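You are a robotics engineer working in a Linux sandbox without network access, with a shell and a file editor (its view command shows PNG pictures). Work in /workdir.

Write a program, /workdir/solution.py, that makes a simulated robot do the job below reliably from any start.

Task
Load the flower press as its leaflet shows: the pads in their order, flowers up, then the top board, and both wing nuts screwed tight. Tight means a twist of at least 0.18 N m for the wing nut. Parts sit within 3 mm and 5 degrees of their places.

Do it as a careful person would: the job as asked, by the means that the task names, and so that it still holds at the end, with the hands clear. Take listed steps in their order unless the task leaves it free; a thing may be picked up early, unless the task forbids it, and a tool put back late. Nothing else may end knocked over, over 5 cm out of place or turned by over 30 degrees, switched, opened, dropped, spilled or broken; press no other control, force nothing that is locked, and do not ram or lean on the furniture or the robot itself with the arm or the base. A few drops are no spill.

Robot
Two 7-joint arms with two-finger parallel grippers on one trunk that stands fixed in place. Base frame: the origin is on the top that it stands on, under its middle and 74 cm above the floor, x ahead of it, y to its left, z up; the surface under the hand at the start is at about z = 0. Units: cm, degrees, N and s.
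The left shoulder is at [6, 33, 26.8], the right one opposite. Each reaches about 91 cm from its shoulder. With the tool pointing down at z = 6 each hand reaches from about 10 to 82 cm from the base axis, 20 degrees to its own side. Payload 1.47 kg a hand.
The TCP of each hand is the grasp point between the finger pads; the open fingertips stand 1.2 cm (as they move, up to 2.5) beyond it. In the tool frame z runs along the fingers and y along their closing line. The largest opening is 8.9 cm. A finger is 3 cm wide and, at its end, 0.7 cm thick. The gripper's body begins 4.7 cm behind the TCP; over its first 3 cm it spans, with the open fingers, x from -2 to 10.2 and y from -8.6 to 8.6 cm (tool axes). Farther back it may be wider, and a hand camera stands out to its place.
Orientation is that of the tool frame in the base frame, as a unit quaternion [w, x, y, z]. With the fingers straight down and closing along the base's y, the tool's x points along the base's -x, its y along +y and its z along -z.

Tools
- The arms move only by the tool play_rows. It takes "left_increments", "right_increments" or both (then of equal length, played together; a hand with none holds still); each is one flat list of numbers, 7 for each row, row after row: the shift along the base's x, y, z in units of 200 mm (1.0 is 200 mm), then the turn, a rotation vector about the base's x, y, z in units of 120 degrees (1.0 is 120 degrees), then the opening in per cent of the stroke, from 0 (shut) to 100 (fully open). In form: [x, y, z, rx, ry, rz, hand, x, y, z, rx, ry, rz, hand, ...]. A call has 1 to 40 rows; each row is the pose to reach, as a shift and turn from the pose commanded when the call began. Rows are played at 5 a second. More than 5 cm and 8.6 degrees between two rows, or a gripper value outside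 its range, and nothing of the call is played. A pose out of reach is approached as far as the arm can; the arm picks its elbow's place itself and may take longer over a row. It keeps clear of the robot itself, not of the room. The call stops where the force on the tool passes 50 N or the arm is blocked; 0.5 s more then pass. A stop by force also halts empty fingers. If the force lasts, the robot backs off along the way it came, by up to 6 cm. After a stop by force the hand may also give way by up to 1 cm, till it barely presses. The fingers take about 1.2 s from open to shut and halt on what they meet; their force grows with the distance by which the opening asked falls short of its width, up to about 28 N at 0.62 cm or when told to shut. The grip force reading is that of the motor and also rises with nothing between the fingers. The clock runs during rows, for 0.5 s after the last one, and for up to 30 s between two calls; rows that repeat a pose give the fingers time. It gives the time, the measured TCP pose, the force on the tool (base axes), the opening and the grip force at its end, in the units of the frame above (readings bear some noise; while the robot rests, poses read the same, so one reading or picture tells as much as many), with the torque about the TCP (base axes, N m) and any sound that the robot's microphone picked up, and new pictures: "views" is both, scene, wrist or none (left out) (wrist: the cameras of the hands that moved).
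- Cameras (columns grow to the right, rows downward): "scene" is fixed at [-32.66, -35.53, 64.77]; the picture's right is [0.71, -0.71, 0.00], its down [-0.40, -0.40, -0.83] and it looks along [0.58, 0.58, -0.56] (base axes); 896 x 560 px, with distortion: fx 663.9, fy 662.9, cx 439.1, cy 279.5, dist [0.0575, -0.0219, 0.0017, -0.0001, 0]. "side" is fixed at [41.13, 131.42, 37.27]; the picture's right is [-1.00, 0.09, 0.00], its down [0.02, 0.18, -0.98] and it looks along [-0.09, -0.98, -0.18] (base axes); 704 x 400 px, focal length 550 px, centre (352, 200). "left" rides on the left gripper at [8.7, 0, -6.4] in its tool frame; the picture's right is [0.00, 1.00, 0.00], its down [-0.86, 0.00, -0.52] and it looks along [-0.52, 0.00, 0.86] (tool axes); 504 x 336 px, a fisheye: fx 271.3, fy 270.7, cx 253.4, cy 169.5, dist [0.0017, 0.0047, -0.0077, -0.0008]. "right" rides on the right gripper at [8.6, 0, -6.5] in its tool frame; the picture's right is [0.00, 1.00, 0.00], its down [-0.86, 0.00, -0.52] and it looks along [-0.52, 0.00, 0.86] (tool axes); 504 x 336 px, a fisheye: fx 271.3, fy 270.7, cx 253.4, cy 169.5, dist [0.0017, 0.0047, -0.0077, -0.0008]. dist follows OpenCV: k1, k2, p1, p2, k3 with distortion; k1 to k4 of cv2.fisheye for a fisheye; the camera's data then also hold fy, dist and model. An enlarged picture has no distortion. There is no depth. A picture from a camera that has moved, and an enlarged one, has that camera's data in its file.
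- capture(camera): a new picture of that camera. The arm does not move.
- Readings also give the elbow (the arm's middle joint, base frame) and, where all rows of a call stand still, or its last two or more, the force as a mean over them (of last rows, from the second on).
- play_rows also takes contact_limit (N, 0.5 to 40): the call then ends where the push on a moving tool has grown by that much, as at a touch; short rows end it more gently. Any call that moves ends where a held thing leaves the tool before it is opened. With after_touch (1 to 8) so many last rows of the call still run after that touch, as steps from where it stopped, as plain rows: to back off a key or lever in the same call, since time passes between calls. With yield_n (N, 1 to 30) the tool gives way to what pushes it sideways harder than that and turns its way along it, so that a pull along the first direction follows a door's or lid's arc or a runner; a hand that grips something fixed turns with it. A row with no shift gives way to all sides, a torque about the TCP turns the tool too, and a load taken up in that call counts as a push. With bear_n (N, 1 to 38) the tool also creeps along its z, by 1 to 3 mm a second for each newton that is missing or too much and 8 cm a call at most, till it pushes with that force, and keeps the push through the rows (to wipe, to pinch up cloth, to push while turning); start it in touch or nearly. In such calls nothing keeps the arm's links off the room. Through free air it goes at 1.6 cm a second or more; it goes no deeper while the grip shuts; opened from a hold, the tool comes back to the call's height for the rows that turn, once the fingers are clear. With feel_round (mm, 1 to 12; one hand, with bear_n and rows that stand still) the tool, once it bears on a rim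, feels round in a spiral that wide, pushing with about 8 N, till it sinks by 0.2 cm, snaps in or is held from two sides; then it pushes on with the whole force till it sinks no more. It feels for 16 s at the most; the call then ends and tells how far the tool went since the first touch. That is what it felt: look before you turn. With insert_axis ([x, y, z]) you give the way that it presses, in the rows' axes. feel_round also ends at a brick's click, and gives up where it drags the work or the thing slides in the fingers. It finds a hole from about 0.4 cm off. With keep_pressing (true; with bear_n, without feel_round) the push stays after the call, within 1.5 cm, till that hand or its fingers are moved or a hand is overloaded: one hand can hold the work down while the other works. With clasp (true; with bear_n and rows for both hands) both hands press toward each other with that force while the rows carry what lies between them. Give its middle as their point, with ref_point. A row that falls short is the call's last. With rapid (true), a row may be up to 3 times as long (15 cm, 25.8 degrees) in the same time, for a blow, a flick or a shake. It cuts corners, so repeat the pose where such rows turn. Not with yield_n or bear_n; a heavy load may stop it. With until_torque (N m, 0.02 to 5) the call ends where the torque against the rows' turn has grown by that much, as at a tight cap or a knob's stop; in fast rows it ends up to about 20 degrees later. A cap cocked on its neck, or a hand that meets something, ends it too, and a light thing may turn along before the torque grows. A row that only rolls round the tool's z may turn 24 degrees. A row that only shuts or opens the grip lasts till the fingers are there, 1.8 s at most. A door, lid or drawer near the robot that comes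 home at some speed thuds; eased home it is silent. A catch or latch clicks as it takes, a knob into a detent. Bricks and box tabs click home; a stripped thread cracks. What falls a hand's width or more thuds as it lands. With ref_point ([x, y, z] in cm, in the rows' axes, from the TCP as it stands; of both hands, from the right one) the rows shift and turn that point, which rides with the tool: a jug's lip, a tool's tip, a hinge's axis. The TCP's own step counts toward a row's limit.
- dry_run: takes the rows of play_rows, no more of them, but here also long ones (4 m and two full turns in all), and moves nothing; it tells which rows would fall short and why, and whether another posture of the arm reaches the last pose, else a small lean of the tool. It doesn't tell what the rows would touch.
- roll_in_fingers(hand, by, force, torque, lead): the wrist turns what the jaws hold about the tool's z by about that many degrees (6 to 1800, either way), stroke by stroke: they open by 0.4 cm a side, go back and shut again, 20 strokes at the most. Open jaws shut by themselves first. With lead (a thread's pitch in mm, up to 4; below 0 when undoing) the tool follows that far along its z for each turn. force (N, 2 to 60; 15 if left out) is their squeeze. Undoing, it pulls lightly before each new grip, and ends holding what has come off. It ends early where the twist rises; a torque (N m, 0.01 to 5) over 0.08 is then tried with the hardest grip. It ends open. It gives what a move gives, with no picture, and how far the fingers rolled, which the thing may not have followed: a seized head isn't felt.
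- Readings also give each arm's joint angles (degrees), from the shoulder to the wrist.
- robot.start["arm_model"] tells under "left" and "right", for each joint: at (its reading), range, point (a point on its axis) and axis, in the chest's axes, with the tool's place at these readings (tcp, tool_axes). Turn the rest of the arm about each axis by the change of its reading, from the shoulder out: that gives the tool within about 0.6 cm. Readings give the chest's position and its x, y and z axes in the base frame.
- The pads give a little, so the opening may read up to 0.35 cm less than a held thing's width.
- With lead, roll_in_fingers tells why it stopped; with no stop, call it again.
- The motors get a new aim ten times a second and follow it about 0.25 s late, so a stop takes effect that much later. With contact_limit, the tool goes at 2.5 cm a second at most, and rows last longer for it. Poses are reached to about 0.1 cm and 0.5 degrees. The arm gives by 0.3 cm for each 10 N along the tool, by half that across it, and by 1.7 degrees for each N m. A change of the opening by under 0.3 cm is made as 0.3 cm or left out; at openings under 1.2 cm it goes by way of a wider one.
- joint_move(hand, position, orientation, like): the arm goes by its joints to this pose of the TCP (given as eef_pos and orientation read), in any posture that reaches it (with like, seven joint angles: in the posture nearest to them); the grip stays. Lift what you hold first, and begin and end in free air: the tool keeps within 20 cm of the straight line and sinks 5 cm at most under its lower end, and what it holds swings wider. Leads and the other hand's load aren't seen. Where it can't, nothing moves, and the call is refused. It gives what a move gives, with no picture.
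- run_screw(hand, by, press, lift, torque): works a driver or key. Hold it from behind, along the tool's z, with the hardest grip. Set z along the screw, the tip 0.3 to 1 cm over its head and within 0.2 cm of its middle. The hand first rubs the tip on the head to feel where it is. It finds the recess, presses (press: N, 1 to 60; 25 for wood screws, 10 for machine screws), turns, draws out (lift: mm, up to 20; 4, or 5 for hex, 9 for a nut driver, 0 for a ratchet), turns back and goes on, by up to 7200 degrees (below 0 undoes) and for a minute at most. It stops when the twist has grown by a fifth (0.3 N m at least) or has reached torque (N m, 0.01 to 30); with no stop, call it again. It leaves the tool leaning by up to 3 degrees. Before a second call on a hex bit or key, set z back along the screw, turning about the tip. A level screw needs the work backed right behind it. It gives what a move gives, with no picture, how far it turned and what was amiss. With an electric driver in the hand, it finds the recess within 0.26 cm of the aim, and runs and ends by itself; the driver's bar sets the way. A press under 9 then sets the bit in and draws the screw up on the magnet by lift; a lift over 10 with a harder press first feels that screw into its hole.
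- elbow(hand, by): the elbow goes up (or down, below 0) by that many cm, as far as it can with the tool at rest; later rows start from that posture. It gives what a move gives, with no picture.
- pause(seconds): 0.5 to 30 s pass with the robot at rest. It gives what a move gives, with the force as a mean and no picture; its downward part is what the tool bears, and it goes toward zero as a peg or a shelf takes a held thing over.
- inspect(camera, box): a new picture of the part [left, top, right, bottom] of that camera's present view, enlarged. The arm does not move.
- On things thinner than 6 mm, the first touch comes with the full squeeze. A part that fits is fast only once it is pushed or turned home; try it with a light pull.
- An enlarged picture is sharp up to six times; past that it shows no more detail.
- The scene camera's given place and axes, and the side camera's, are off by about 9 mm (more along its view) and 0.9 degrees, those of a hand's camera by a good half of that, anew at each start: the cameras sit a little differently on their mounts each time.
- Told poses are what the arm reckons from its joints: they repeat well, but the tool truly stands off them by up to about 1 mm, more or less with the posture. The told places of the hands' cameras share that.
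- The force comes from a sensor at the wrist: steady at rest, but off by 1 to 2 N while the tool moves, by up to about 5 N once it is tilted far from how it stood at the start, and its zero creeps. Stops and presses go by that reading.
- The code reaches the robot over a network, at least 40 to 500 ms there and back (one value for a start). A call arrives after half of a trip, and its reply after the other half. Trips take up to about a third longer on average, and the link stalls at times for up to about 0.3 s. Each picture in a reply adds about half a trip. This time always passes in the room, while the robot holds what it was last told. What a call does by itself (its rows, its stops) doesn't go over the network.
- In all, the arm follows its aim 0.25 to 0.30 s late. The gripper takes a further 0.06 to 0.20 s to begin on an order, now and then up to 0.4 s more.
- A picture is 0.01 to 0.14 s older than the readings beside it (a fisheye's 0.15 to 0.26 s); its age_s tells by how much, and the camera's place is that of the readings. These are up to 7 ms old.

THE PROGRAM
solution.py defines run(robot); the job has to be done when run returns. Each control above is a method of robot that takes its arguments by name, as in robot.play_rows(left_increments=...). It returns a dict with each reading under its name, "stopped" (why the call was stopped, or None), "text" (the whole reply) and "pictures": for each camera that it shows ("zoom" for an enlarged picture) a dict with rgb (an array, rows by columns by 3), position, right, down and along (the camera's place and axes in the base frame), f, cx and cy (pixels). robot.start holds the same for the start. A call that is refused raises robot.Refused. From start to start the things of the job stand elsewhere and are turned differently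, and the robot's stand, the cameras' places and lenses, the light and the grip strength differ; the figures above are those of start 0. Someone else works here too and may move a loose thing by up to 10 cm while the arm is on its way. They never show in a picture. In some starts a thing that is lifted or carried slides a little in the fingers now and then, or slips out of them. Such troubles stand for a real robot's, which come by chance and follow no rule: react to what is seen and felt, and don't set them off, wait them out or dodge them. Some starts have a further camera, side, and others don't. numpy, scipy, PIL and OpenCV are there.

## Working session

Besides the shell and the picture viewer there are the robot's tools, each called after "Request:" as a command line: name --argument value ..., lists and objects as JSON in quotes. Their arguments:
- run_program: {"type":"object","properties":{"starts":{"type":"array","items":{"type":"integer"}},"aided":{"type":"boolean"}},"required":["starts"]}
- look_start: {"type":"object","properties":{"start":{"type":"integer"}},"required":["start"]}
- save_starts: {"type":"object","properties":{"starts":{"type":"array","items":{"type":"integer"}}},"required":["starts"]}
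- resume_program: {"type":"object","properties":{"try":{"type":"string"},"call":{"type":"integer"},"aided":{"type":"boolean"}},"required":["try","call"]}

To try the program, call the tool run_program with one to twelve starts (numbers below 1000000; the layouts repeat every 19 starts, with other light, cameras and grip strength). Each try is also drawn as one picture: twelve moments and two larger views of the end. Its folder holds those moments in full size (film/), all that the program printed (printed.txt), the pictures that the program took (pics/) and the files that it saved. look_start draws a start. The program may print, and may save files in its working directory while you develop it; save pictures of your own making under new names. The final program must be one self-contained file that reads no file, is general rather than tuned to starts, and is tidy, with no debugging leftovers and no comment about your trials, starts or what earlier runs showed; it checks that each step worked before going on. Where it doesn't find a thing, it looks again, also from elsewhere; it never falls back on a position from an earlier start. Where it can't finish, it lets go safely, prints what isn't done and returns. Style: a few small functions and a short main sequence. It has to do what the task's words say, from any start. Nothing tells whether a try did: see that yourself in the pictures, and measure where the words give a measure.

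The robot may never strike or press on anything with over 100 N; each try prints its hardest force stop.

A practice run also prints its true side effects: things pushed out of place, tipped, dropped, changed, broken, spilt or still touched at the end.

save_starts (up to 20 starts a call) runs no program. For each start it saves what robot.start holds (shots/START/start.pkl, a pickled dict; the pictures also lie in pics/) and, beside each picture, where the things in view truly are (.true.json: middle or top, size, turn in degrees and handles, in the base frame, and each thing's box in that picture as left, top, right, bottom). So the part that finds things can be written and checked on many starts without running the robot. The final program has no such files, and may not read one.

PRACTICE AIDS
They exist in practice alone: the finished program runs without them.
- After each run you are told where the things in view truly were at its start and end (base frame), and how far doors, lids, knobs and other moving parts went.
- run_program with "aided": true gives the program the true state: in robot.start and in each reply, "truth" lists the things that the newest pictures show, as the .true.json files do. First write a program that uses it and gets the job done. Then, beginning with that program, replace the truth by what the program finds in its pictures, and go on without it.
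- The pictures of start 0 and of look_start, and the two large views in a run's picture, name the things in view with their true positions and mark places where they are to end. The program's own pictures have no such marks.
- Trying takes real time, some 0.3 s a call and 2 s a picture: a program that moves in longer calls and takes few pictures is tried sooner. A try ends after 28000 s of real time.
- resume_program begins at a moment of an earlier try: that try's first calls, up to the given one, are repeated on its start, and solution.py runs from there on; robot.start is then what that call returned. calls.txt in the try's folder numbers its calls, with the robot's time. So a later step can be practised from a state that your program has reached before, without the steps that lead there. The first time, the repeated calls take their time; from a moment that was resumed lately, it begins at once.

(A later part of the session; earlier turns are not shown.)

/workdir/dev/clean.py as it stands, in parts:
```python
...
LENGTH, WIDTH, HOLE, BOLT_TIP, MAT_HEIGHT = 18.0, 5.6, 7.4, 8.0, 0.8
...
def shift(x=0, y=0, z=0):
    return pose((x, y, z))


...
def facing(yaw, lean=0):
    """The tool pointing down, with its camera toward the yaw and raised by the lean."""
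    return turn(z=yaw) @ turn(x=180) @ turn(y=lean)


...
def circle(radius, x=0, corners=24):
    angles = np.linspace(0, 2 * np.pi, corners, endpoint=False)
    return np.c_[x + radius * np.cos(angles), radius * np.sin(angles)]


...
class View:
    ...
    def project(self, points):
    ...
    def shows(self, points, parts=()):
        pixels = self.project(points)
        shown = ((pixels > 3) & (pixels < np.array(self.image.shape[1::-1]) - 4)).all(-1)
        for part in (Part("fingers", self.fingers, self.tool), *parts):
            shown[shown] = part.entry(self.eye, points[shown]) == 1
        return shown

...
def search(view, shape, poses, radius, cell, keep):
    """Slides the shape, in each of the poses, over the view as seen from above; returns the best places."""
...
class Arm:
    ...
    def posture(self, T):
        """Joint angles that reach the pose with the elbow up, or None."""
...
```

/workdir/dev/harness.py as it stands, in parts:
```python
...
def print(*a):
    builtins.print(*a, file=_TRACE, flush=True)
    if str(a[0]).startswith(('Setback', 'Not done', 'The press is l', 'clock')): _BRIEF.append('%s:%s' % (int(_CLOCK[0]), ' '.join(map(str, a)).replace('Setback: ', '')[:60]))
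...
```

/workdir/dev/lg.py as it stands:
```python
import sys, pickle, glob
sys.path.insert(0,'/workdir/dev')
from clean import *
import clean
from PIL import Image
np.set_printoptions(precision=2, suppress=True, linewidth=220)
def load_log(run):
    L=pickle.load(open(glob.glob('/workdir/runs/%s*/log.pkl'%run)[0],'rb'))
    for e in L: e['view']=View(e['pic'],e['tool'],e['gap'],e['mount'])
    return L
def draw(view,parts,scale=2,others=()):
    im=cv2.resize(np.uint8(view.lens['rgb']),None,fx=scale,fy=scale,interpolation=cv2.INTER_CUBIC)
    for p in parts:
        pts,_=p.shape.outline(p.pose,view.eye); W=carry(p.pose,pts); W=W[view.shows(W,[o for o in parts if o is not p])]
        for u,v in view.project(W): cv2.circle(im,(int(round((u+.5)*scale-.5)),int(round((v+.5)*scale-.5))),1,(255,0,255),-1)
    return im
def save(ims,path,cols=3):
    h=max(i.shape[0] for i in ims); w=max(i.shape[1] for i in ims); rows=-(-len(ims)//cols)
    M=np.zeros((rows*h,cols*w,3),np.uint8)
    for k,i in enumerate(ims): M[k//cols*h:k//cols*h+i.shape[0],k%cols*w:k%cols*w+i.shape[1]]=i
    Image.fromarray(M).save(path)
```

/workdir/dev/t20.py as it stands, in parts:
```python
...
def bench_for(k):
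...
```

Request:
run_program --starts '[26,33,36,30,34,25,27,21,23,32]' --aided true

```text
start 26: the program ran to its end; ended at 998 s after 625 calls; force stops 0; side effects: none; picture: runs/012_start26/film.png
truly, at the start (base frame, cm): press base middle [18.3, 18.9, 4.8], turned -90.0 degrees; buttercup pad middle [33.7, 8.4, 1.3], turned 0.0 degrees; cornflower pad middle [34.0, 37.5, 1.3], turned 0.0 degrees; dog rose pad middle [33.7, 17.4, 1.3], turned 0.0 degrees; plain pad middle [33.7, 26.4, 1.3], turned 0.0 degrees; top board middle [31.4, -8.1, 1.2], turned 147.0 degrees; wing nut middle [11.6, -5.7, 0.8], turned 107.0 degrees; wing nut middle [17.0, -11.5, 1.1], turned -52.0 degrees; leaflet middle [55.4, 17.9, 13.3], turned -90.0 degrees; craft board middle [28.8, 17.8, 0.4], turned -90.0 degrees; welcome sign middle [61.7, -21.4, 2.5], turned -90.0 degrees
truly, at the end (base frame, cm): press base middle [34.5, -23.6, 4.0], turned -32.0 degrees; buttercup pad middle [34.6, -23.6, 2.1], turned -32.0 degrees; cornflower pad middle [34.6, -23.6, 2.9], turned -32.0 degrees; dog rose pad middle [34.6, -23.6, 3.8], turned -32.0 degrees; plain pad middle [34.6, -23.6, 4.7], turned -32.0 degrees; top board middle [34.6, -23.6, 5.8], turned -32.0 degrees; wing nut middle [11.6, -5.7, 0.8], turned 107.0 degrees; wing nut middle [28.2, -19.8, 7.7], turned -93.0 degrees; craft board middle [28.8, 17.8, 0.4], turned -90.0 degrees
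226:the hand met something over the plain pad | 443:no hand gets at the wing nut | 496:no hand gets at the wing nut | 549:no hand gets at the wing nut | 589:no hand gets at the wing nut | ... | 991:no hand gets at the wing nut | 998:Not done: start the second wing nut, tighten the first wing  | 998:clock 998.4 cpu 157

start 33: the program ran to its end; ended at 1700 s after 835 calls; force stops 0; side effects: fp rose is still touched; fp cover is still touched; fp nut is still touched; picture: runs/012_start33/film.png
truly, at the start (base frame, cm): press base middle [18.4, 29.4, 4.8], turned -89.0 degrees; buttercup pad middle [34.0, 19.2, 1.3], turned 1.0 degrees; cornflower pad middle [33.4, 46.2, 1.3], turned 1.0 degrees; dog rose pad middle [33.8, 28.2, 1.3], turned 1.0 degrees; plain pad middle [33.6, 37.2, 1.3], turned 1.0 degrees; top board middle [30.9, 3.3, 1.2], turned 37.0 degrees; wing nut middle [13.0, 6.4, 1.1], turned -44.0 degrees; wing nut middle [13.5, 12.4, 1.4], turned -179.0 degrees; leaflet middle [55.4, 27.9, 13.3], turned -90.0 degrees; welcome sign middle [61.7, -11.4, 2.5], turned -90.0 degrees; craft board middle [28.9, 28.5, 0.4], turned -89.0 degrees
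truly, at the end (base frame, cm): press base middle [28.7, -0.1, 4.0], turned 174.0 degrees; buttercup pad middle [28.7, -0.2, 2.0], turned -6.0 degrees; cornflower pad middle [28.7, -0.1, 2.9], turned -6.0 degrees; dog rose pad middle [28.7, -0.1, 3.8], turned -6.0 degrees; plain pad middle [28.7, -0.1, 4.7], turned -6.0 degrees; top board middle [28.8, -0.1, 5.7], turned -6.0 degrees; wing nut middle [21.3, 0.6, 7.4], turned -97.0 degrees; wing nut middle [36.1, -0.9, 7.4], turned 115.0 degrees; welcome sign middle [61.7, -11.4, 2.5], turned -90.0 degrees; craft board middle [28.9, 28.5, 0.4], turned -89.0 degrees; leaflet middle [55.4, 27.9, 13.3], turned -90.0 degrees; ironing basket middle [51.7, -41.1, 4.5], turned 0.0 degrees
964:a pose is out of reach | 1021:a pose is out of reach | 1087:a pose is out of reach | 1146:a pose is out of reach | 1216:a pose is out of reach | ... | 1553:a pose is out of reach | 1700:Not done: clock cap | 1700:clock 1700.1 cpu 163

start 36: the program ran to its end; ended at 1131 s after 519 calls; force stops 0; side effects: none; picture: runs/012_start36/film.png
truly, at the start (base frame, cm): press base middle [21.4, 34.3, 4.8], turned -92.0 degrees; buttercup pad middle [38.1, 24.0, 1.3], turned 1.0 degrees; cornflower pad middle [37.6, 51.0, 1.3], turned 1.0 degrees; dog rose pad middle [37.9, 33.0, 1.3], turned 1.0 degrees; plain pad middle [37.8, 42.0, 1.3], turned 1.0 degrees; top board middle [31.5, 7.6, 1.2], turned 85.0 degrees; wing nut middle [22.7, 1.5, 1.1], turned 137.0 degrees; wing nut middle [23.4, 9.5, 1.4], turned 72.0 degrees; welcome sign middle [66.7, -6.4, 2.5], turned -90.0 degrees; craft board middle [33.0, 33.3, 0.4], turned -89.0 degrees; leaflet middle [60.4, 32.9, 13.3], turned -90.0 degrees
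truly, at the end (base frame, cm): press base middle [30.0, 3.8, 4.0], turned 174.0 degrees; buttercup pad middle [30.1, 3.7, 2.0], turned -6.0 degrees; cornflower pad middle [30.1, 3.8, 2.9], turned -6.0 degrees; dog rose pad middle [30.1, 3.8, 3.8], turned -6.0 degrees; plain pad middle [30.0, 3.8, 4.7], turned -6.0 degrees; top board middle [30.1, 3.8, 5.8], turned -6.0 degrees; wing nut middle [22.7, 4.6, 7.5], turned -71.0 degrees; wing nut middle [37.4, 3.0, 7.5], turned -96.0 degrees; craft board middle [33.0, 33.3, 0.4], turned -89.0 degrees; leaflet middle [60.4, 32.9, 13.3], turned -90.0 degrees; welcome sign middle [66.7, -6.4, 2.5], turned -90.0 degrees
335:the fingers missed the wing nut | 1130:The press is loaded and tight. | 1130:clock 1130.6 cpu 69

start 30: the program ran to its end; ended at 1200 s after 772 calls; force stops 0; side effects: none; picture: runs/012_start30/film.png
truly, at the start (base frame, cm): press base middle [14.0, 18.5, 4.6], turned 170.0 degrees; buttercup pad middle [33.7, 8.4, 1.3], turned 0.0 degrees; cornflower pad middle [33.7, 35.4, 1.3], turned 0.0 degrees; dog rose pad middle [33.7, 17.4, 1.3], turned 0.0 degrees; plain pad middle [33.7, 26.4, 1.3], turned 0.0 degrees; top board middle [29.7, -7.1, 1.2], turned 78.0 degrees; wing nut middle [42.4, -0.8, 1.9], turned -170.0 degrees; wing nut middle [12.7, -0.7, 1.2], turned 11.0 degrees; leaflet middle [55.4, 17.9, 13.3], turned -90.0 degrees; craft board middle [28.8, 17.8, 0.4], turned -90.0 degrees; welcome sign middle [61.7, -21.4, 2.5], turned -90.0 degrees
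truly, at the end (base frame, cm): press base middle [33.9, -24.1, 4.0], turned -152.0 degrees; buttercup pad middle [33.8, -24.0, 2.1], turned 28.0 degrees; cornflower pad middle [33.8, -24.0, 2.9], turned 28.0 degrees; dog rose pad middle [33.9, -24.0, 3.8], turned 28.0 degrees; plain pad middle [33.9, -24.0, 4.7], turned 28.0 degrees; top board middle [33.8, -24.0, 5.8], turned 28.0 degrees; wing nut middle [42.4, -0.8, 1.9], turned -170.0 degrees; wing nut middle [27.4, -27.6, 7.7], turned 88.0 degrees; welcome sign middle [61.7, -21.4, 2.5], turned -90.0 degrees; ironing basket middle [51.7, -51.1, 4.5], turned 0.0 degrees
493:a wing nut is not in sight | 563:a wing nut is not in sight | 654:a wing nut is not in sight | 677:the press is not to be seen as it should be | 753:a wing nut is not in sight | ... | 1194:a wing nut is not in sight | 1200:Not done: start the second wing nut, tighten the first wing  | 1200:clock 1200.1 cpu 184

start 34: the program ran to its end; ended at 996 s after 481 calls; force stops 0; side effects: none; picture: runs/012_start34/film.png
truly, at the start (base frame, cm): press base middle [17.6, 33.2, 4.5], turned 98.0 degrees; buttercup pad middle [38.7, 23.4, 1.3], turned 0.0 degrees; cornflower pad middle [38.7, 50.4, 1.3], turned 0.0 degrees; dog rose pad middle [38.7, 32.4, 1.3], turned 0.0 degrees; plain pad middle [38.7, 41.4, 1.3], turned 0.0 degrees; top board middle [37.8, 5.5, 1.1], turned 80.0 degrees; wing nut middle [25.8, 5.9, 1.1], turned -125.0 degrees; wing nut middle [21.1, 19.5, 1.9], turned 73.0 degrees; craft board middle [33.8, 32.8, 0.4], turned -90.0 degrees; leaflet middle [59.9, 31.2, 13.3], turned -90.0 degrees; welcome sign middle [66.7, -6.4, 2.5], turned -90.0 degrees
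truly, at the end (base frame, cm): press base middle [30.4, 3.9, 4.0], turned 177.0 degrees; buttercup pad middle [30.4, 3.8, 2.0], turned -3.0 degrees; cornflower pad middle [30.5, 3.9, 2.9], turned -3.0 degrees; dog rose pad middle [30.5, 3.9, 3.8], turned -3.0 degrees; plain pad middle [30.5, 3.9, 4.7], turned -3.0 degrees; top board middle [30.5, 3.9, 5.8], turned -3.0 degrees; wing nut middle [23.0, 4.3, 7.5], turned 94.0 degrees; wing nut middle [37.8, 3.6, 7.5], turned -97.0 degrees; craft board middle [33.8, 32.8, 0.4], turned -90.0 degrees; leaflet middle [59.9, 31.2, 13.3], turned -90.0 degrees; welcome sign middle [66.7, -6.4, 2.5], turned -90.0 degrees
996:The press is loaded and tight. | 996:clock 996.3 cpu 58

start 25: the program ran to its end; ended at 1048 s after 472 calls; force stops 0; side effects: none; picture: runs/012_start25/film.png
truly, at the start (base frame, cm): press base middle [22.4, 22.7, 4.8], turned -90.0 degrees; buttercup pad middle [37.7, 12.1, 1.3], turned 0.0 degrees; cornflower pad middle [37.9, 39.1, 1.3], turned 0.0 degrees; dog rose pad middle [37.8, 21.1, 1.3], turned 0.0 degrees; plain pad middle [37.9, 30.1, 1.3], turned 0.0 degrees; top board middle [34.4, 2.1, 1.4], turned -173.0 degrees; wing nut middle [20.0, 2.6, 1.9], turned -154.0 degrees; wing nut middle [21.3, -3.6, 1.1], turned -15.0 degrees; craft board middle [32.9, 21.6, 0.4], turned -90.0 degrees; leaflet middle [60.4, 22.9, 13.3], turned -90.0 degrees; welcome sign middle [66.7, -16.4, 2.5], turned -90.0 degrees
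truly, at the end (base frame, cm): press base middle [30.2, 3.9, 4.8], turned 173.0 degrees; buttercup pad middle [30.3, 4.0, 2.8], turned -7.0 degrees; cornflower pad middle [30.3, 4.0, 3.7], turned -7.0 degrees; dog rose pad middle [30.3, 4.0, 4.6], turned -7.0 degrees; plain pad middle [30.2, 4.0, 5.5], turned -7.0 degrees; top board middle [30.2, 4.0, 6.6], turned -7.0 degrees; wing nut middle [22.8, 4.8, 8.3], turned 90.0 degrees; wing nut middle [37.5, 3.1, 8.3], turned 67.0 degrees; craft board middle [32.9, 21.6, 0.4], turned -90.0 degrees; leaflet middle [60.4, 22.9, 13.3], turned -90.0 degrees; welcome sign middle [66.7, -16.4, 2.5], turned -90.0 degrees
276:the fingers missed the plain pad | 1047:The press is loaded and tight. | 1047:clock 1047.7 cpu 58

start 27: the program ran to its end; ended at 1314 s after 635 calls; force stops 0; side effects: none; picture: runs/012_start27/film.png
truly, at the start (base frame, cm): press base middle [22.3, 33.6, 4.8], turned -89.0 degrees; buttercup pad middle [37.9, 23.5, 1.3], turned 1.0 degrees; cornflower pad middle [37.3, 50.5, 1.3], turned 1.0 degrees; dog rose pad middle [37.7, 32.5, 1.3], turned 1.0 degrees; plain pad middle [37.5, 41.5, 1.3], turned 1.0 degrees; top board middle [37.0, 7.9, 1.2], turned -107.0 degrees; wing nut middle [20.0, 18.2, 1.9], turned -146.0 degrees; wing nut middle [20.1, 2.4, 1.1], turned 95.0 degrees; leaflet middle [60.4, 32.9, 13.3], turned -90.0 degrees; craft board middle [32.8, 32.8, 0.4], turned -89.0 degrees; welcome sign middle [66.7, -6.4, 2.5], turned -90.0 degrees
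truly, at the end (base frame, cm): press base middle [30.5, 4.2, 4.0], turned -8.0 degrees; buttercup pad middle [30.6, 4.3, 2.0], turned -8.0 degrees; cornflower pad middle [30.6, 4.3, 2.9], turned -8.0 degrees; dog rose pad middle [30.6, 4.2, 3.8], turned -8.0 degrees; plain pad middle [30.6, 4.2, 4.7], turned -7.0 degrees; top board middle [30.5, 4.3, 5.8], turned -8.0 degrees; wing nut middle [37.9, 3.2, 7.5], turned -109.0 degrees; wing nut middle [23.2, 5.2, 7.5], turned -87.0 degrees; craft board middle [32.8, 32.8, 0.4], turned -89.0 degrees; leaflet middle [60.4, 32.9, 13.3], turned -90.0 degrees; welcome sign middle [66.7, -6.4, 2.5], turned -90.0 degrees
184:the hand met something over the cornflower pad | 328:the left arm fell short: stopped (left hand): the held thing | 686:stopped in row 4 (left hand): the held thing left the tool;  | 1216:the press is not to be seen as it should be | 1313:The press is loaded and tight. | 1313:clock 1313.9 cpu 97

start 21: the program ran to its end; ended at 982 s after 525 calls; force stops 0; side effects: none; picture: runs/012_start21/film.png
truly, at the start (base frame, cm): press base middle [13.0, 17.4, 4.5], turned -35.0 degrees; buttercup pad middle [33.4, 7.9, 1.3], turned -2.0 degrees; cornflower pad middle [34.2, 34.9, 1.3], turned -2.0 degrees; dog rose pad middle [33.7, 16.9, 1.3], turned -2.0 degrees; plain pad middle [33.9, 25.9, 1.3], turned -2.0 degrees; top board middle [36.0, -13.1, 0.6], turned 16.0 degrees; wing nut middle [20.5, -12.5, 1.1], turned -35.0 degrees; wing nut middle [22.3, -0.6, 1.9], turned 74.0 degrees; leaflet middle [55.4, 17.9, 13.3], turned -90.0 degrees; craft board middle [28.7, 17.5, 0.4], turned -92.0 degrees; welcome sign middle [61.7, -21.4, 2.5], turned -90.0 degrees
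truly, at the end (base frame, cm): press base middle [29.9, 3.6, 4.8], turned 173.0 degrees; buttercup pad middle [29.9, 3.6, 2.8], turned -7.0 degrees; cornflower pad middle [29.9, 3.6, 3.7], turned -7.0 degrees; dog rose pad middle [30.0, 3.5, 4.6], turned -7.0 degrees; plain pad middle [30.0, 3.5, 5.5], turned 173.0 degrees; top board middle [30.0, 3.5, 6.6], turned -7.0 degrees; wing nut middle [37.3, 2.7, 8.3], turned 103.0 degrees; wing nut middle [22.6, 4.5, 8.3], turned -76.0 degrees; craft board middle [28.8, 17.5, 0.4], turned -92.0 degrees; leaflet middle [55.4, 17.9, 13.3], turned -90.0 degrees; welcome sign middle [61.7, -21.4, 2.5], turned -90.0 degrees
181:the cornflower pad is not in the fingers as it was | 766:joint_move was refused: it found no way there; nothing moved | 981:The press is loaded and tight. | 981:clock 981.8 cpu 67

start 23: the program ran to its end; ended at 1318 s after 751 calls; force stops 0; side effects: none; picture: runs/012_start23/film.png
truly, at the start (base frame, cm): press base middle [18.8, 17.8, 4.7], turned -92.0 degrees; buttercup pad middle [38.2, 19.1, 1.3], turned 0.0 degrees; cornflower pad middle [38.1, 46.1, 1.3], turned 0.0 degrees; dog rose pad middle [38.2, 28.1, 1.3], turned 0.0 degrees; plain pad middle [38.1, 37.1, 1.3], turned 0.0 degrees; top board middle [38.3, 10.1, 1.4], turned 0.0 degrees; wing nut middle [25.0, 6.5, 1.9], turned 0.0 degrees; wing nut middle [25.3, 0.1, 1.1], turned -108.0 degrees; welcome sign middle [66.7, -11.4, 2.5], turned -90.0 degrees; craft board middle [33.2, 28.5, 0.4], turned -90.0 degrees; leaflet middle [60.4, 27.9, 13.3], turned -90.0 degrees
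truly, at the end (base frame, cm): press base middle [28.4, -0.1, 4.0], turned 178.0 degrees; buttercup pad middle [28.4, -0.1, 2.0], turned -2.0 degrees; cornflower pad middle [28.3, -0.1, 2.9], turned -2.0 degrees; dog rose pad middle [28.4, -0.1, 3.8], turned -2.0 degrees; plain pad middle [28.4, -0.1, 4.7], turned -2.0 degrees; top board middle [28.4, -0.1, 5.8], turned -2.0 degrees; wing nut middle [35.8, -0.4, 7.7], turned -106.0 degrees; wing nut middle [21.0, 0.2, 7.5], turned 97.0 degrees; craft board middle [33.2, 28.5, 0.4], turned -90.0 degrees; welcome sign middle [66.7, -11.4, 2.5], turned -90.0 degrees; leaflet middle [60.4, 27.9, 13.3], turned -90.0 degrees
662:a pose is out of reach | 724:a pose is out of reach | 785:a pose is out of reach | 834:a pose is out of reach | 893:a pose is out of reach | ... | 1310:a pose is out of reach | 1317:Not done: tighten the second wing nut, check that the first  | 1317:clock 1317.9 cpu 142

start 32: the program ran to its end; ended at 959 s after 511 calls; force stops 0; side effects: none; picture: runs/012_start32/film.png
truly, at the start (base frame, cm): press base middle [19.4, 14.3, 4.8], turned -75.0 degrees; buttercup pad middle [38.7, 13.4, 1.3], turned 0.0 degrees; cornflower pad middle [38.7, 40.4, 1.3], turned 0.0 degrees; dog rose pad middle [38.7, 22.4, 1.3], turned 0.0 degrees; plain pad middle [38.7, 31.4, 1.3], turned 0.0 degrees; top board middle [38.7, 4.4, 1.4], turned 0.0 degrees; wing nut middle [27.1, 11.4, 1.9], turned -79.0 degrees; wing nut middle [34.7, -10.4, 1.1], turned -61.0 degrees; leaflet middle [59.8, 23.3, 13.3], turned -90.0 degrees; welcome sign middle [66.7, -16.4, 2.5], turned -90.0 degrees; craft board middle [33.8, 22.8, 0.4], turned -90.0 degrees
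truly, at the end (base frame, cm): press base middle [34.4, 6.0, 4.8], turned -6.0 degrees; buttercup pad middle [34.5, 6.0, 2.8], turned -6.0 degrees; cornflower pad middle [34.5, 6.0, 3.7], turned -6.0 degrees; dog rose pad middle [34.5, 6.0, 4.6], turned -6.0 degrees; plain pad middle [34.5, 6.0, 5.5], turned -6.0 degrees; top board middle [34.5, 6.0, 6.6], turned -6.0 degrees; wing nut middle [27.1, 6.8, 8.3], turned 176.0 degrees; wing nut middle [41.8, 5.1, 8.3], turned 149.0 degrees; craft board middle [33.8, 22.8, 0.4], turned -90.0 degrees; leaflet middle [59.8, 23.3, 13.3], turned -90.0 degrees; welcome sign middle [66.7, -16.4, 2.5], turned -90.0 degrees
198:the left arm fell short: stopped (left hand): the held thing | 305:stopped in row 4 (left hand): the held thing left the tool;  | 959:The press is loaded and tight. | 959:clock 959.3 cpu 66
```

```bash
cd /workdir/runs && grep -n -B6 "Setback: a pose is out" 012_start23/trace.txt | head -24 | cut -c1-200; echo; grep -n -B6 "Setback: a pose is out" 012_start33/trace.txt | head -9 | cut -c1-200; echo; grep -n "wing n\|plan" 012_start26/trace.txt | sed -n 1,40p | cut -c1-200 | grep -v find_nut | tail -22
```

```text
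394-   . 655.8 pic 48 look<grip_nut<tighten
395-655.8 find_nut [0.3s] [35.53 -0.49  8.  ] -> wing n [35.61 -0.41  7.9 ] y74 t0 err [ 0.01 -0.11  0.2 ] y0.2 t0
396-   . 657.5 l travel<grip_nut<tighten [35.61 -0.4  13.24] yaw 74 lean 0 F [0.  0.1 0.5] Mz -0.01 gap 4.80 J [ 46   3   2 130   0  47 123]  
397-   . 659.8 l feel<grip_nut<tighten [35.6  -0.41  9.17] yaw 74 lean 0 F [0.  0.4 0.4] Mz 0.00 gap 4.80 J [ 46   8   3 132  -1  40 123]  
398-   . 661.3 l grip<close_on<grip_nut<tighten [35.59 -0.4   9.17] yaw 74 lean 0 F [-0.5  0.4  0.6] Mz -0.01 gap 1.80 J [ 46   8   3 132  -1  40 123]  
399-   . 662.2 r grip<tighten [ 51.53 -33.01  49.85] yaw 0 lean 10 F [-0.7 -0.7  0.1] Mz 0.03 gap 7.92 J [ 3 -5 -3 80  0 95  0]  
400:Setback: a pose is out of reach
--
431-   . 717.1 pic 56 look<grip_nut<tighten
432-717.1 find_nut [0.3s] [35.5  -0.46  8.  ] -> wing n [35.62 -0.37  7.93] y74 t1 err [ 0.02 -0.07  0.23] y0.2 t0
433-   . 718.9 l travel<grip_nut<tighten [35.62 -0.42 13.22] yaw 74 lean 0 F [0.1 0.2 0.4] Mz -0.01 gap 4.80 J [ 43   3   6 130   0  47 123]  
434-   . 721.2 l feel<grip_nut<tighten [35.63 -0.37  9.19] yaw 74 lean 0 F [0.4 0.  0.5] Mz -0.01 gap 4.80 J [ 48   8   0 132   0  40 123]  
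435-   . 722.7 l grip<close_on<grip_nut<tighten [35.61 -0.4   9.21] yaw 74 lean 0 F [0.2 0.1 0.3] Mz -0.01 gap 1.80 J [ 48   8   0 132   0  40 122]  
436-   . 724.0 r grip<tighten [ 51.56 -32.99  49.83] yaw -0 lean 10 F [-0.6 -0.7  0.1] Mz 0.03 gap 8.01 J [ 3 -5 -3 80  0 95  0]  
437:Setback: a pose is out of reach
--
469-   . 778.4 pic 64 look<grip_nut<tighten
470-778.4 find_nut [0.3s] [35.51 -0.46  8.  ] -> wing n [35.63 -0.45  7.85] y74 t0 err [ 0.03 -0.15  0.15] y0.2 t0
471-   . 780.1 l travel<grip_nut<tighten [35.62 -0.49 13.2 ] yaw 74 lean 0 F [0.5 0.  0.6] Mz 0.00 gap 4.80 J [ 44   3   5 130   0  47 123]  
472-   . 782.4 l feel<grip_nut<tighten [35.65 -0.48  9.19] yaw 74 lean 0 F [0.4 0.2 0.7] Mz -0.01 gap 4.80 J [ 44   8   5 132  -1  40 124]  
473-   . 784.1 l grip<close_on<grip_nut<tighten [35.63 -0.48  9.2 ] yaw 74 lean 0 F [-0.5  0.5  0.9] Mz -0.01 gap 1.80 J [ 44   8   5 132  -1  40 124]  
474-   . 785.4 r grip<tighten [ 51.56 -32.99  49.82] yaw -0 lean 10 F [-0.5 -0.9  0.1] Mz 0.03 gap 8.01 J [ 3 -5 -3 80  0 95  0]  
475:Setback: a pose is out of reach
--

507-   . 955.3 pic 66 look<grip_nut<tighten
508-955.3 find_nut [0.3s] [35.59 -0.4   8.  ] -> wing n [35.65 -0.44  7.86] y59 t1 err [0.05 0.06 0.16] y0.1 t0
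509-   . 957.8 l travel<grip_nut<tighten [35.68 -0.42 13.2 ] yaw 59 lean 0 F [ 0.1 -0.4  0.3] Mz 0.02 gap 4.77 J [ 50   3  -2 130   0  47 108]  
510-   . 960.3 l feel<grip_nut<tighten [35.65 -0.45  9.18] yaw 59 lean 0 F [-0.8  0.1  0.3] Mz 0.02 gap 4.77 J [ 50   8  -1 132   0  40 108]  
511-   . 962.8 l grip<close_on<grip_nut<tighten [35.63 -0.43  9.23] yaw 59 lean 0 F [-1.8  0.5  1. ] Mz 0.02 gap 1.80 J [ 50   8  -1 132   0  40 108]  
512-   . 964.6 r grip<tighten [ 51.54 -32.96  49.78] yaw 0 lean 10 F [ 0.1  0.1 -0.9] Mz -0.02 gap 7.95 J [ 2 -5 -2 80  0 95  0]  
513:Setback: a pose is out of reach
--
540-   . 1013.1 pic 73 look<grip_nut<tighten

127:181.1 plan [0.4s] dog rose pad left grasp [ 0.    0.    2.28 -0.    0.    0.  ] w5.6 goal [ 34.22 -23.72   3.4 ] y-31 t0
149:212.3 plan [0.4s] plain pad left grasp [ 0.    0.    2.28 -0.    0.    0.  ] w5.6 goal [ 34.34 -23.67   4.3 ] y-31 t0
185:      wing n [11.54 -5.75  0.8 ] y-74 t126 err [-0.06 -0.05 -0.  ] y-0.7 t124
186:      wing n [ 17.06 -11.5    1.13] y127 t2 err [ 0.06 -0.    0.03] y-0.7 t0
187:269.6 plan [0.3s] plain pad left grasp [ 4.    0.    2.28 -0.    0.    0.  ] w5.6 goal [ 34.37 -23.63   4.3 ] y-31 t0
210:300.8 plan [0.5s] top board left grasp [ 0.    0.    2.28 -0.    0.    0.  ] w5.6 goal [ 34.45 -23.67   5.2 ] y-31 t0
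230:331.7 plan [0.0s] wing nut left grasp [ 0.    0.    2.71 -0.    0.    0.  ] w1.8 goal [ 28.15 -19.8    7.25] y90 t0
234:339.2 look_again [0.1s] wing n [ 17.31 -11.42   1.12] y128 t1 err [0.31 0.08 0.02] y-0.3 t0
241:355.8 locate [0.1s] wing nut 0.86 in tool [-0.04 -0.22 -0.21  1.    0.2   0.24]
295:443.9 plan [0.0s] wing nut none
296:443.9 plan [0.4s] wing nut none
297:Setback: no hand gets at the wing nut
330:      wing n [ 28.28 -19.61   7.79] y88 t2 err [0.08 0.19 0.09] y0.7 t0
331:      wing n [11.59 -5.73  0.79] y-73 t126 err [-0.01 -0.03 -0.01] y-0.5 t124
332:496.4 plan [0.0s] wing nut none
333:496.4 plan [0.3s] wing nut none
334:Setback: no hand gets at the wing nut
368:      wing n [ 28.27 -19.63   7.8 ] y88 t2 err [0.07 0.17 0.1 ] y0.8 t0
369:      wing n [11.54 -5.73  0.79] y-74 t126 err [-0.06 -0.03 -0.01] y-0.6 t124
370:549.5 plan [0.0s] wing nut none
371:549.5 plan [0.4s] wing nut none
372:Setback: no hand gets at the wing nut
```

```bash
cd /workdir/runs && grep -n "find_nut \[" 012_start30/trace.txt | head -20 | cut -c1-200; for s in 36 25 27 21 32 26; do echo "== $s"; grep -B4 "^Setback" 012_start$s/trace.txt | grep -v "pic \|no hand gets" | cut -c1-230 | head -24; done
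```

```text
20:45.0 find_nut [0.3s] [12.8 -0.6  1.3] -> wing n [12.48 -0.69  1.22] y11 t9 err [-0.22  0.01  0.02] y0.3 t10
25:50.9 find_nut [0.7s] [35.8 40.8  1.3] -> None
29:55.5 find_nut [0.7s] [44.6 47.   1.3] -> None
33:59.4 find_nut [1.0s] [39.8 40.8  1.3] -> None
78:128.9 find_nut [0.3s] [12.8 -0.6  1.3] -> wing n [12.49 -0.67  1.22] y12 t9 err [-0.21  0.03  0.02] y0.5 t10
83:134.9 find_nut [0.7s] [43.4 45.6  1.3] -> None
87:138.9 find_nut [0.8s] [39.8 40.6  1.3] -> None
91:142.9 find_nut [0.9s] [36.  40.6  1.3] -> None
240:358.4 find_nut [1.1s] [ 27.21 -27.3    8.  ] -> None
243:361.9 find_nut [1.1s] [ 40.11 -20.04   8.  ] -> None
246:366.5 find_nut [0.3s] [30.2  3.8  1.3] -> wing n [30.15  4.03  1.92] y-1 t1 err [-0.15  0.13  0.02] y-0.7 t0
251:372.6 find_nut [1.1s] [39.8 40.8  1.3] -> None
255:377.4 find_nut [0.9s] [36.4 40.6  1.3] -> None
259:382.0 find_nut [0.7s] [27.2 40.6  1.3] -> None
266:391.4 find_nut [0.9s] [ 36.4  -21.4    7.08] -> None
291:419.7 find_nut [0.3s] [ 27.21 -27.3    8.  ] -> wing n [ 27.47 -27.5    8.25] y90 t1 err [-0.03 -0.    0.05] y-0.1 t0
355:536.5 find_nut [0.3s] [ 26.82 -26.9    8.  ] -> wing n [ 27.23 -27.42   7.73] y89 t2 err [-0.17  0.18  0.03] y0.9 t0
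358:539.1 find_nut [1.1s] [ 39.94 -20.05   8.  ] -> None
362:546.2 find_nut [1.1s] [39.4 40.6  1.3] -> None
366:551.3 find_nut [0.8s] [44.2 44.4  1.3] -> None
== 36
327.0 look_again [0.1s] wing n [22.74  1.48  1.14] y137 t3 err [ 0.04 -0.02  0.04] y-0.3 t0
   . 332.0 l feel<pick<start_nut [22.59  1.72  5.72] yaw 137 lean 3 F [0.2 0.  0.8] Mz 0.00 gap 3.20 J [  60   -4    3  155   -2   26 -159]  
   . 334.2 l feel<pick<start_nut [22.68  1.58  2.77] yaw 137 lean 3 F [0.2 0.3 0.3] Mz 0.00 gap 3.20 J [  59    3    3  155   -4   20 -158]  
   . 335.9 l grip<close_on<pick<start_nut [22.66  1.59  2.77] yaw 137 lean 3 F [0.3 0.2 0.6] Mz 0.00 gap 0.00 J [  59    3    3  155   -4   20 -158]  
Setback: the fingers missed the wing nut
== 25
266.8 look_again [0.1s] plain  [37.85 30.24  1.25] y-0 t0 F err [-0.05  0.14 -0.05] y-0.5 t0
   . 272.4 l feel<pick<load [37.89 30.24  6.11] yaw -0 lean 0 F [0.4 0.4 0.1] Mz 0.00 gap 6.95 J [  5  -9   0 159   0  30   5]  
   . 274.8 l feel<pick<load [37.84 30.28  3.08] yaw -0 lean 0 F [0.4 0.4 0.2] Mz 0.00 gap 6.95 J [  5  -3   0 160   0  23   5]  
   . 276.7 l grip<close_on<pick<load [37.84 30.24  3.15] yaw -1 lean 0 F [-0.2 -1.1  2.2] Mz 0.00 gap 4.55 J [  5  -3   0 160   0  23   4]  
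Setback: the fingers missed the plain pad
== 27
176.5 look_again [0.1s] cornfl [37.32 50.57  1.25] y1 t0 F err [ 0.02  0.07 -0.05] y0.2 t0
   . 182.1 l feel<pick<load [37.32 50.55  6.13] yaw 1 lean 0 F [ 0.   0.3 -0.3] Mz 0.00 gap 6.96 J [-27  -2  -2 152   0  30 -28]  
   . 184.3 l feel<pick<load [37.31 50.53  3.55] yaw 1 lean 0 F [0.3 0.  0.6] Mz -0.02 gap 6.96 J [-27   3  -2 152   0  25 -28] row 6 (left hand): the force on the tool changed by as much as w 
Setback: the hand met something over the cornflower pad
--
   . 322.4 l feel<pick<load [37.48 41.58  3.07] yaw 1 lean 0 F [ 0.1  0.  -0.2] Mz 0.00 gap 6.96 J [-14  -2  -2 158   0  23 -14]  
   . 324.1 l grip<close_on<pick<load [37.48 41.59  3.09] yaw 1 lean 0 F [0.4 0.2 0.7] Mz -0.01 gap 5.61 J [-14  -2  -2 158   0  23 -14]  
   . 325.8 l move<pick<load [37.43 41.55 11.55] yaw 1 lean 0 F [ 0.2  0.2 -0.2] Mz 0.00 gap 5.61 J [-14 -18  -2 155  -1  42 -13]  
   . 328.1 l travel<travel<thread_slab [33.06 18.46 11.55] yaw 7 lean 1 F [-0.2 -0.1  0.1] Mz 0.00 gap 3.99 J [ 28 -22   0 159  -1  43  36] ft hand): the held thing left the tool; the commanded pose is no 
Setback: the left arm fell short: stopped (left hand): the held thing left the tool; the commanded pose is now the measured one
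--
   . 681.2 l feel<pick<start_nut [29.95  4.1   5.73] yaw 180 lean 2 F [-0.1  0.2  0.1] Mz -0.01 gap 3.20 J [  53    1   -2  149   -3   29 -127]  
   . 683.5 l feel<pick<start_nut [30.13  4.15  2.79] yaw 180 lean 2 F [0.1 0.1 0.4] Mz 0.00 gap 3.20 J [  52    6   -2  149   -3   23 -127]  
   . 685.2 l grip<close_on<pick<start_nut [30.11  4.16  2.79] yaw 180 lean 2 F [0.3 0.  0.5] Mz 0.01 gap 1.82 J [  52    6   -2  149   -3   23 -127]  
   . 686.9 l move<pick<start_nut [30.1   4.19 12.3 ] yaw 180 lean 2 F [0.5 0.  0.2] Mz 0.00 gap 0.00 J [  52   -9   -1  146   -2   42 -128] row 4 (left hand): the held thing left the tool; the commanded p 
Setback: stopped in row 4 (left hand): the held thing left the tool; the commanded pose is now the measured one
--
   . 1214.6 l travel<look_at<check_press<tighten [31.02  6.09 17.  ] yaw 70 lean 0 F [0.1 0.1 0.1] Mz -0.01 gap 4.75 J [ 45 -15   2 143   1  52 116]  
1216.0 appraise_press [0.7s] 6 0.55 press [30.45  4.27  4.  ] y-6 t0 F err [ 0.05  0.17 -0.  ] y0.1 t0
1216.0 appraise_press [0.7s] 6 0.55 press [30.45  4.27  4.  ] y-6 t0 F err [ 0.05  0.17 -0.  ] y0.1 t0
Setback: the press is not to be seen as it should be
== 21
176.8 thread_slab [0.3s] False grip [-0.32 -0.11  2.08  9.51  0.92  0.36] press press [ 31.9  -23.85   4.  ] y4 t0 F err [ 0.   -0.15  0.  ] y-0.2 t0
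   . 178.5 l move<rise<thread_slab [ 31.63 -23.96  11.32] yaw 4 lean 10 F [-0.5 -0.2  0. ] Mz -0.01 gap 5.60 J [66 45  1 69 -3 75 72]  
   . 179.9 l travel<thread_slab<load [ 31.   -15.46  11.4 ] yaw 4 lean 10 F [ 0.  -0.1 -0.2] Mz 0.00 gap 5.60 J [63 28  0 97 -3 64 69]  
Setback: the cornflower pad is not in the fingers as it was
--
   . 761.0 l travel<grip_nut<tighten [37.27  3.32 14.03] yaw 8 lean 0 F [-0.1 -0.4 -0.3] Mz 0.02 gap 4.80 J [ 46   0  -3 133   0  48  52]  
   . 763.2 l feel<grip_nut<tighten [37.26  3.33  9.97] yaw 8 lean 0 F [ 0.   0.  -0.4] Mz 0.02 gap 4.80 J [ 46   4  -2 135   0  41  51]  
   . 764.9 l grip<close_on<grip_nut<tighten [37.24  3.37  9.98] yaw 8 lean 0 F [-0.3  1.2 -0.3] Mz 0.02 gap 1.79 J [ 46   4  -2 135   0  41  51]  
   . 766.5 r grip<tighten [ 51.5  -33.01  49.83] yaw -0 lean 10 F [0.  0.4 0.2] Mz -0.04 gap 7.92 J [ 2 -5 -2 80  0 95  0]  
Setback: joint_move was refused: it found no way there; nothing moved
== 32
   . 193.4 l feel<pick<load [38.68 22.26  3.08] yaw -0 lean 0 F [0.  0.1 0. ] Mz 0.01 gap 7.03 J [ 17   1   1 155   0  24  18]  
   . 195.0 l grip<close_on<pick<load [38.68 22.27  3.08] yaw 0 lean 0 F [-0.1  0.   0.2] Mz 0.01 gap 5.59 J [ 17   1   1 155   0  24  18]  
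   . 197.3 l move<pick<load [38.75 22.33 11.57] yaw 0 lean 0 F [-0.1  0.3 -0.3] Mz 0.01 gap 5.59 J [ 17 -14   1 152   0  42  18]  
   . 198.7 l travel<travel<thread_slab [36.72  5.83 11.6 ] yaw -28 lean 0 F [-0.9 -0.5  0.2] Mz 0.01 gap 4.55 J [ 29  -1  13 138   0  43  13] ft hand): the held thing left the tool; the commanded pose is no 
Setback: the left arm fell short: stopped (left hand): the held thing left the tool; the commanded pose is now the measured one
--
   . 300.6 l feel<pick<load [38.75 31.33  6.12] yaw -0 lean 0 F [ 0.  -0.2  0.1] Mz 0.01 gap 6.99 J [  4  -8  -1 157   0  30   3]  
   . 302.5 l feel<pick<load [38.78 31.37  3.15] yaw -0 lean 0 F [0.1 0.  0.2] Mz 0.02 gap 6.99 J [  4  -1  -1 158   0  24   2]  
   . 303.9 l grip<close_on<pick<load [38.77 31.37  3.17] yaw -0 lean 0 F [0.1 0.2 0.5] Mz 0.06 gap 5.59 J [  4  -1  -1 158   0  24   2]  
   . 305.3 l move<pick<load [38.67 31.36 11.48] yaw -0 lean 0 F [-0.2  0.3 -0.5] Mz 0.01 gap 4.59 J [  3 -17  -1 155   0  42   3] row 4 (left hand): the held thing left the tool; the commanded p 
Setback: stopped in row 4 (left hand): the held thing left the tool; the commanded pose is now the measured one
== 26
219.3 look_again [0.1s] plain  [33.78 26.38  1.25] y-0 t0 F err [ 0.08 -0.02 -0.05] y-0.1 t0
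   . 224.1 l feel<pick<load [33.8  26.4   6.11] yaw -0 lean 0 F [0.1 0.5 0.2] Mz 0.01 gap 7.05 J [ 13 -16   0 166   0  30  13]  
   . 226.0 l feel<pick<load [33.78 26.38  3.51] yaw -0 lean 0 F [-0.5  0.7  1.9] Mz 0.03 gap 7.08 J [ 13 -10   1 166   0  23  14] row 6 (left hand): the force on the tool changed by as much as w 
Setback: the hand met something over the plain pad
--
443.9 appraise_press [0.5s] 6 0.79 press [ 34.63 -23.47   4.  ] y-32 t0 F err [ 0.13  0.13 -0.  ] y0.3 t0
443.9 start_nut [1.6s] ==> True {'end': -1}
443.9 plan [0.0s] wing nut none
443.9 plan [0.4s] wing nut none
--
      wing n [ 28.28 -19.61   7.79] y88 t2 err [0.08 0.19 0.09] y0.7 t0
      wing n [11.59 -5.73  0.79] y-73 t126 err [-0.01 -0.03 -0.01] y-0.5 t124
496.4 plan [0.0s] wing nut none
496.4 plan [0.3s] wing nut none
--
      wing n [ 28.27 -19.63   7.8 ] y88 t2 err [0.07 0.17 0.1 ] y0.8 t0
      wing n [11.54 -5.73  0.79] y-74 t126 err [-0.06 -0.03 -0.01] y-0.6 t124
549.5 plan [0.0s] wing nut none
549.5 plan [0.4s] wing nut none
--
      wing n [ 28.29 -19.6    7.8 ] y88 t2 err [0.09 0.2  0.1 ] y0.9 t0
      wing n [11.56 -5.74  0.8 ] y-74 t126 err [-0.04 -0.04 -0.  ] y-0.5 t124
589.4 plan [0.0s] wing nut none
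589.4 plan [0.4s] wing nut none
```

```bash
cd /workdir/runs && python3 - <<'EOF'
import re
for s in (36,34,25,27,21,32,23,33):
    out=[];cur=[];prev=None
    for l in open(f'012_start{s}/trace.txt'):
        m=re.search(r'\. [\d.]+ l (\S+) \[.*?\] yaw (\S+) lean \S+ F \[.*?\] Mz (\S+) gap (\S+)',l)
        if m:
            w,y,mz,gap=m.group(1),float(m.group(2)),float(m.group(3)),float(m.group(4))
            if w=='stroke<tighten' and gap<3: cur.append('%d%s(%.2f>%.2f)'%((prev[0]-y)%360 if (prev[0]-y)%360<300 else 0,'!' if 'torque' in l else '',prev[1],mz))
            prev=(y,mz)
        if '==>' in l and 'tighten' in l and cur: out.append(' '.join(cur)); cur=[]
    print(s,' || '.join(out).replace('0.','.'))
EOF
```

```text
36 179(.00>.01) 180(.01>-.01) 180(.00>.01) 180(-.01>.01) 180(-.01>.20) 1!(.13>.07) 1!(.07>.11) || 179(.00>.01) 180(-.01>.03) 180(-.01>.01) 180(.00>.01) 179(.00>.23) 29!(.21>.16) 0!(.16>.11) || 24(.00>.18) 6!(.00>.22) 0!(.22>.15)
34 162(.00>.00) 180(-.01>-.02) 180(-.01>-.03) 180(.00>.04) 180(.01>.08) 18!(.16>.12) 0!(.12>.14) || 21(.01>.01) 180(.01>.02) 180(.00>.01) 180(.01>.01) 180(.02>.01) 180(.00>.01) 180(.01>.02) 180(.01>.01) 180(.02>.03) 180(-.01>.01) 180(.01>.03) 180(.00>.28) 1!(.17>-.05) 28!(-.05>.03) || 31!(.00>.13) 0!(.13>.29)
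25 161(.00>.02) 180(-.03>.02) 180(-.01>.01) 180(-.01>.03) 180(.00>.26) 19!(.13>.07) 1!(.07>.07) || 159(.00>-.01) 180(-.01>-.01) 180(-.02>-.01) 180(-.01>-.01) 179(.00>.13) 43!(.02>.04) 2!(.04>.08) || 27!(.03>.14) 1!(.14>.04)
27 165(-.02>.02) 180(.00>.02) 180(-.01>-.01) 180(-.01>.03) 174!(-.01>-.01) 5!(.05>-.02) || 163(-.01>.02) 180(-.03>-.01) 180(-.01>-.01) 180(-.02>-.02) 180(-.01>.08) 40!(.04>.14) 0!(.14>.17) || 22(-.03>.14) 19!(-.05>.22) 1!(.22>.19) 26!(-.01>.06) 0!(.06>.12)
21 175(.02>.03) 180(.01>.04) 180(.01>.03) 180(.02>.11) 180(-.01>.24) 6!(.11>.14) 0!(.14>.09) || 98(.01>.03) 180(.02>.05) 180(.03>.02) 180(.02>.04) 180(.02>.05) 165!(.00>-.04) 14(-.04>.31) 0!(.22>-.02) 4!(-.02>-.05) || 20(-.04>.12) 9!(-.02>.13) 1!(.13>.06)
32 61(.00>.03) 180(-.01>.02) 180(.00>.03) 180(.00>.02) 180(.00>.13) 97!(.01>-.07) 17!(-.07>.13) || 64(-.01>.03) 180(-.01>.03) 180(.01>.02) 180(-.01>.02) 180(.01>.15) 145!(-.01>.12) 0!(.12>.27) || 29!(-.04>.18) 1!(.18>.16)
23 165(-.01>.03) 180(.00>-.01) 180(.00>-.01) 180(-.01>.04) 180(-.01>.19) 17!(.09>.08) 1!(.08>.11)
33 149(.02>.05) 180(.02>.04) 180(.02>.05) 180(.01>.04) 180(.02>.22) 2!(.14>-.04) 28!(-.04>.15)
```

```bash
cd /workdir/dev && cat > t46.py <<'EOF'
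from t20 import *
b=bench_for(4)
for end in (-1,1):
  print('end',end,' rows x=24..36, cols y=-24..16')
  for x in range(24,38,2):
    row=''
    for y in range(-24,18,2):
        P=shift(x,y,0); f=P@shift(-end*HOLE,0,6.4)@facing(90+90*end,-15)
        r=b.right.posture(f) is not None and b.right.posture(shift(z=8)@f) is not None
        l=all(b.left.posture(P@shift(end*HOLE,0,z)@facing(a)) is not None for z in (9.2,17) for a in (-90,0,95))
        row+='#' if r and l else 'r' if r else 'l' if l else '.'
    print(x,row)
print(b.left.model['range'])
EOF
python3 t46.py; cat > t47.py <<'EOF'
from lg import *
L=load_log('012_start30'); es=L[:5]
for e in es: e['view'].mount=L[-1]['mount']
ims=[]
for e in es:
    v=e['view']; im=np.uint8(v.lens['rgb']).copy(); u=v.project(np.array([42.4,-.8,1.5])); print(u, v.shows(np.array([[42.4,-.8,1.5]]))); cv2.circle(im,tuple(int(a) for a in u),16,(255,0,255),1); ims.append(im)
L=load_log('012_start26'); e=[e for e in L if e['tag'].startswith('look<look_at<find_nuts') and e['tool'][0,3]<16 and abs(e['tool'][1,3]+5.7)<3][0]; ims.append(cv2.resize(np.uint8(e['pic']['rgb']),(336,336)))
save(ims,'/workdir/v/a.png',3)
EOF
python3 t47.py
```

```text
end -1  rows x=24..36, cols y=-24..16
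24 ....rrrrrrrrrr####rrr
26 ..rrrrrrrrr########rr
28 rrrrrrrr###########rr
30 rrrrr###############r
32 rr###################
34 #####################
36 #####################
end 1  rows x=24..36, cols y=-24..16
24 lllllllllllll########
26 lllllllllllll########
28 lllllllllllll########
30 lllllllllllll########
32 llllllllllll#########
34 llllllllllll#########
36 lllllllllll##########
[[-175.  175.]
 [-116.  118.]
 [-175.  175.]
 [  -3.  181.]
 [-175.  175.]
 [ -95.  178.]
 [-175.  175.]]
[501.49  83.8 ] [False]
[386.23  44.69] [ True]
[167.16  37.83] [ True]
[140.08 154.65] [ True]
[ 86.57 195.21] [ True]
```

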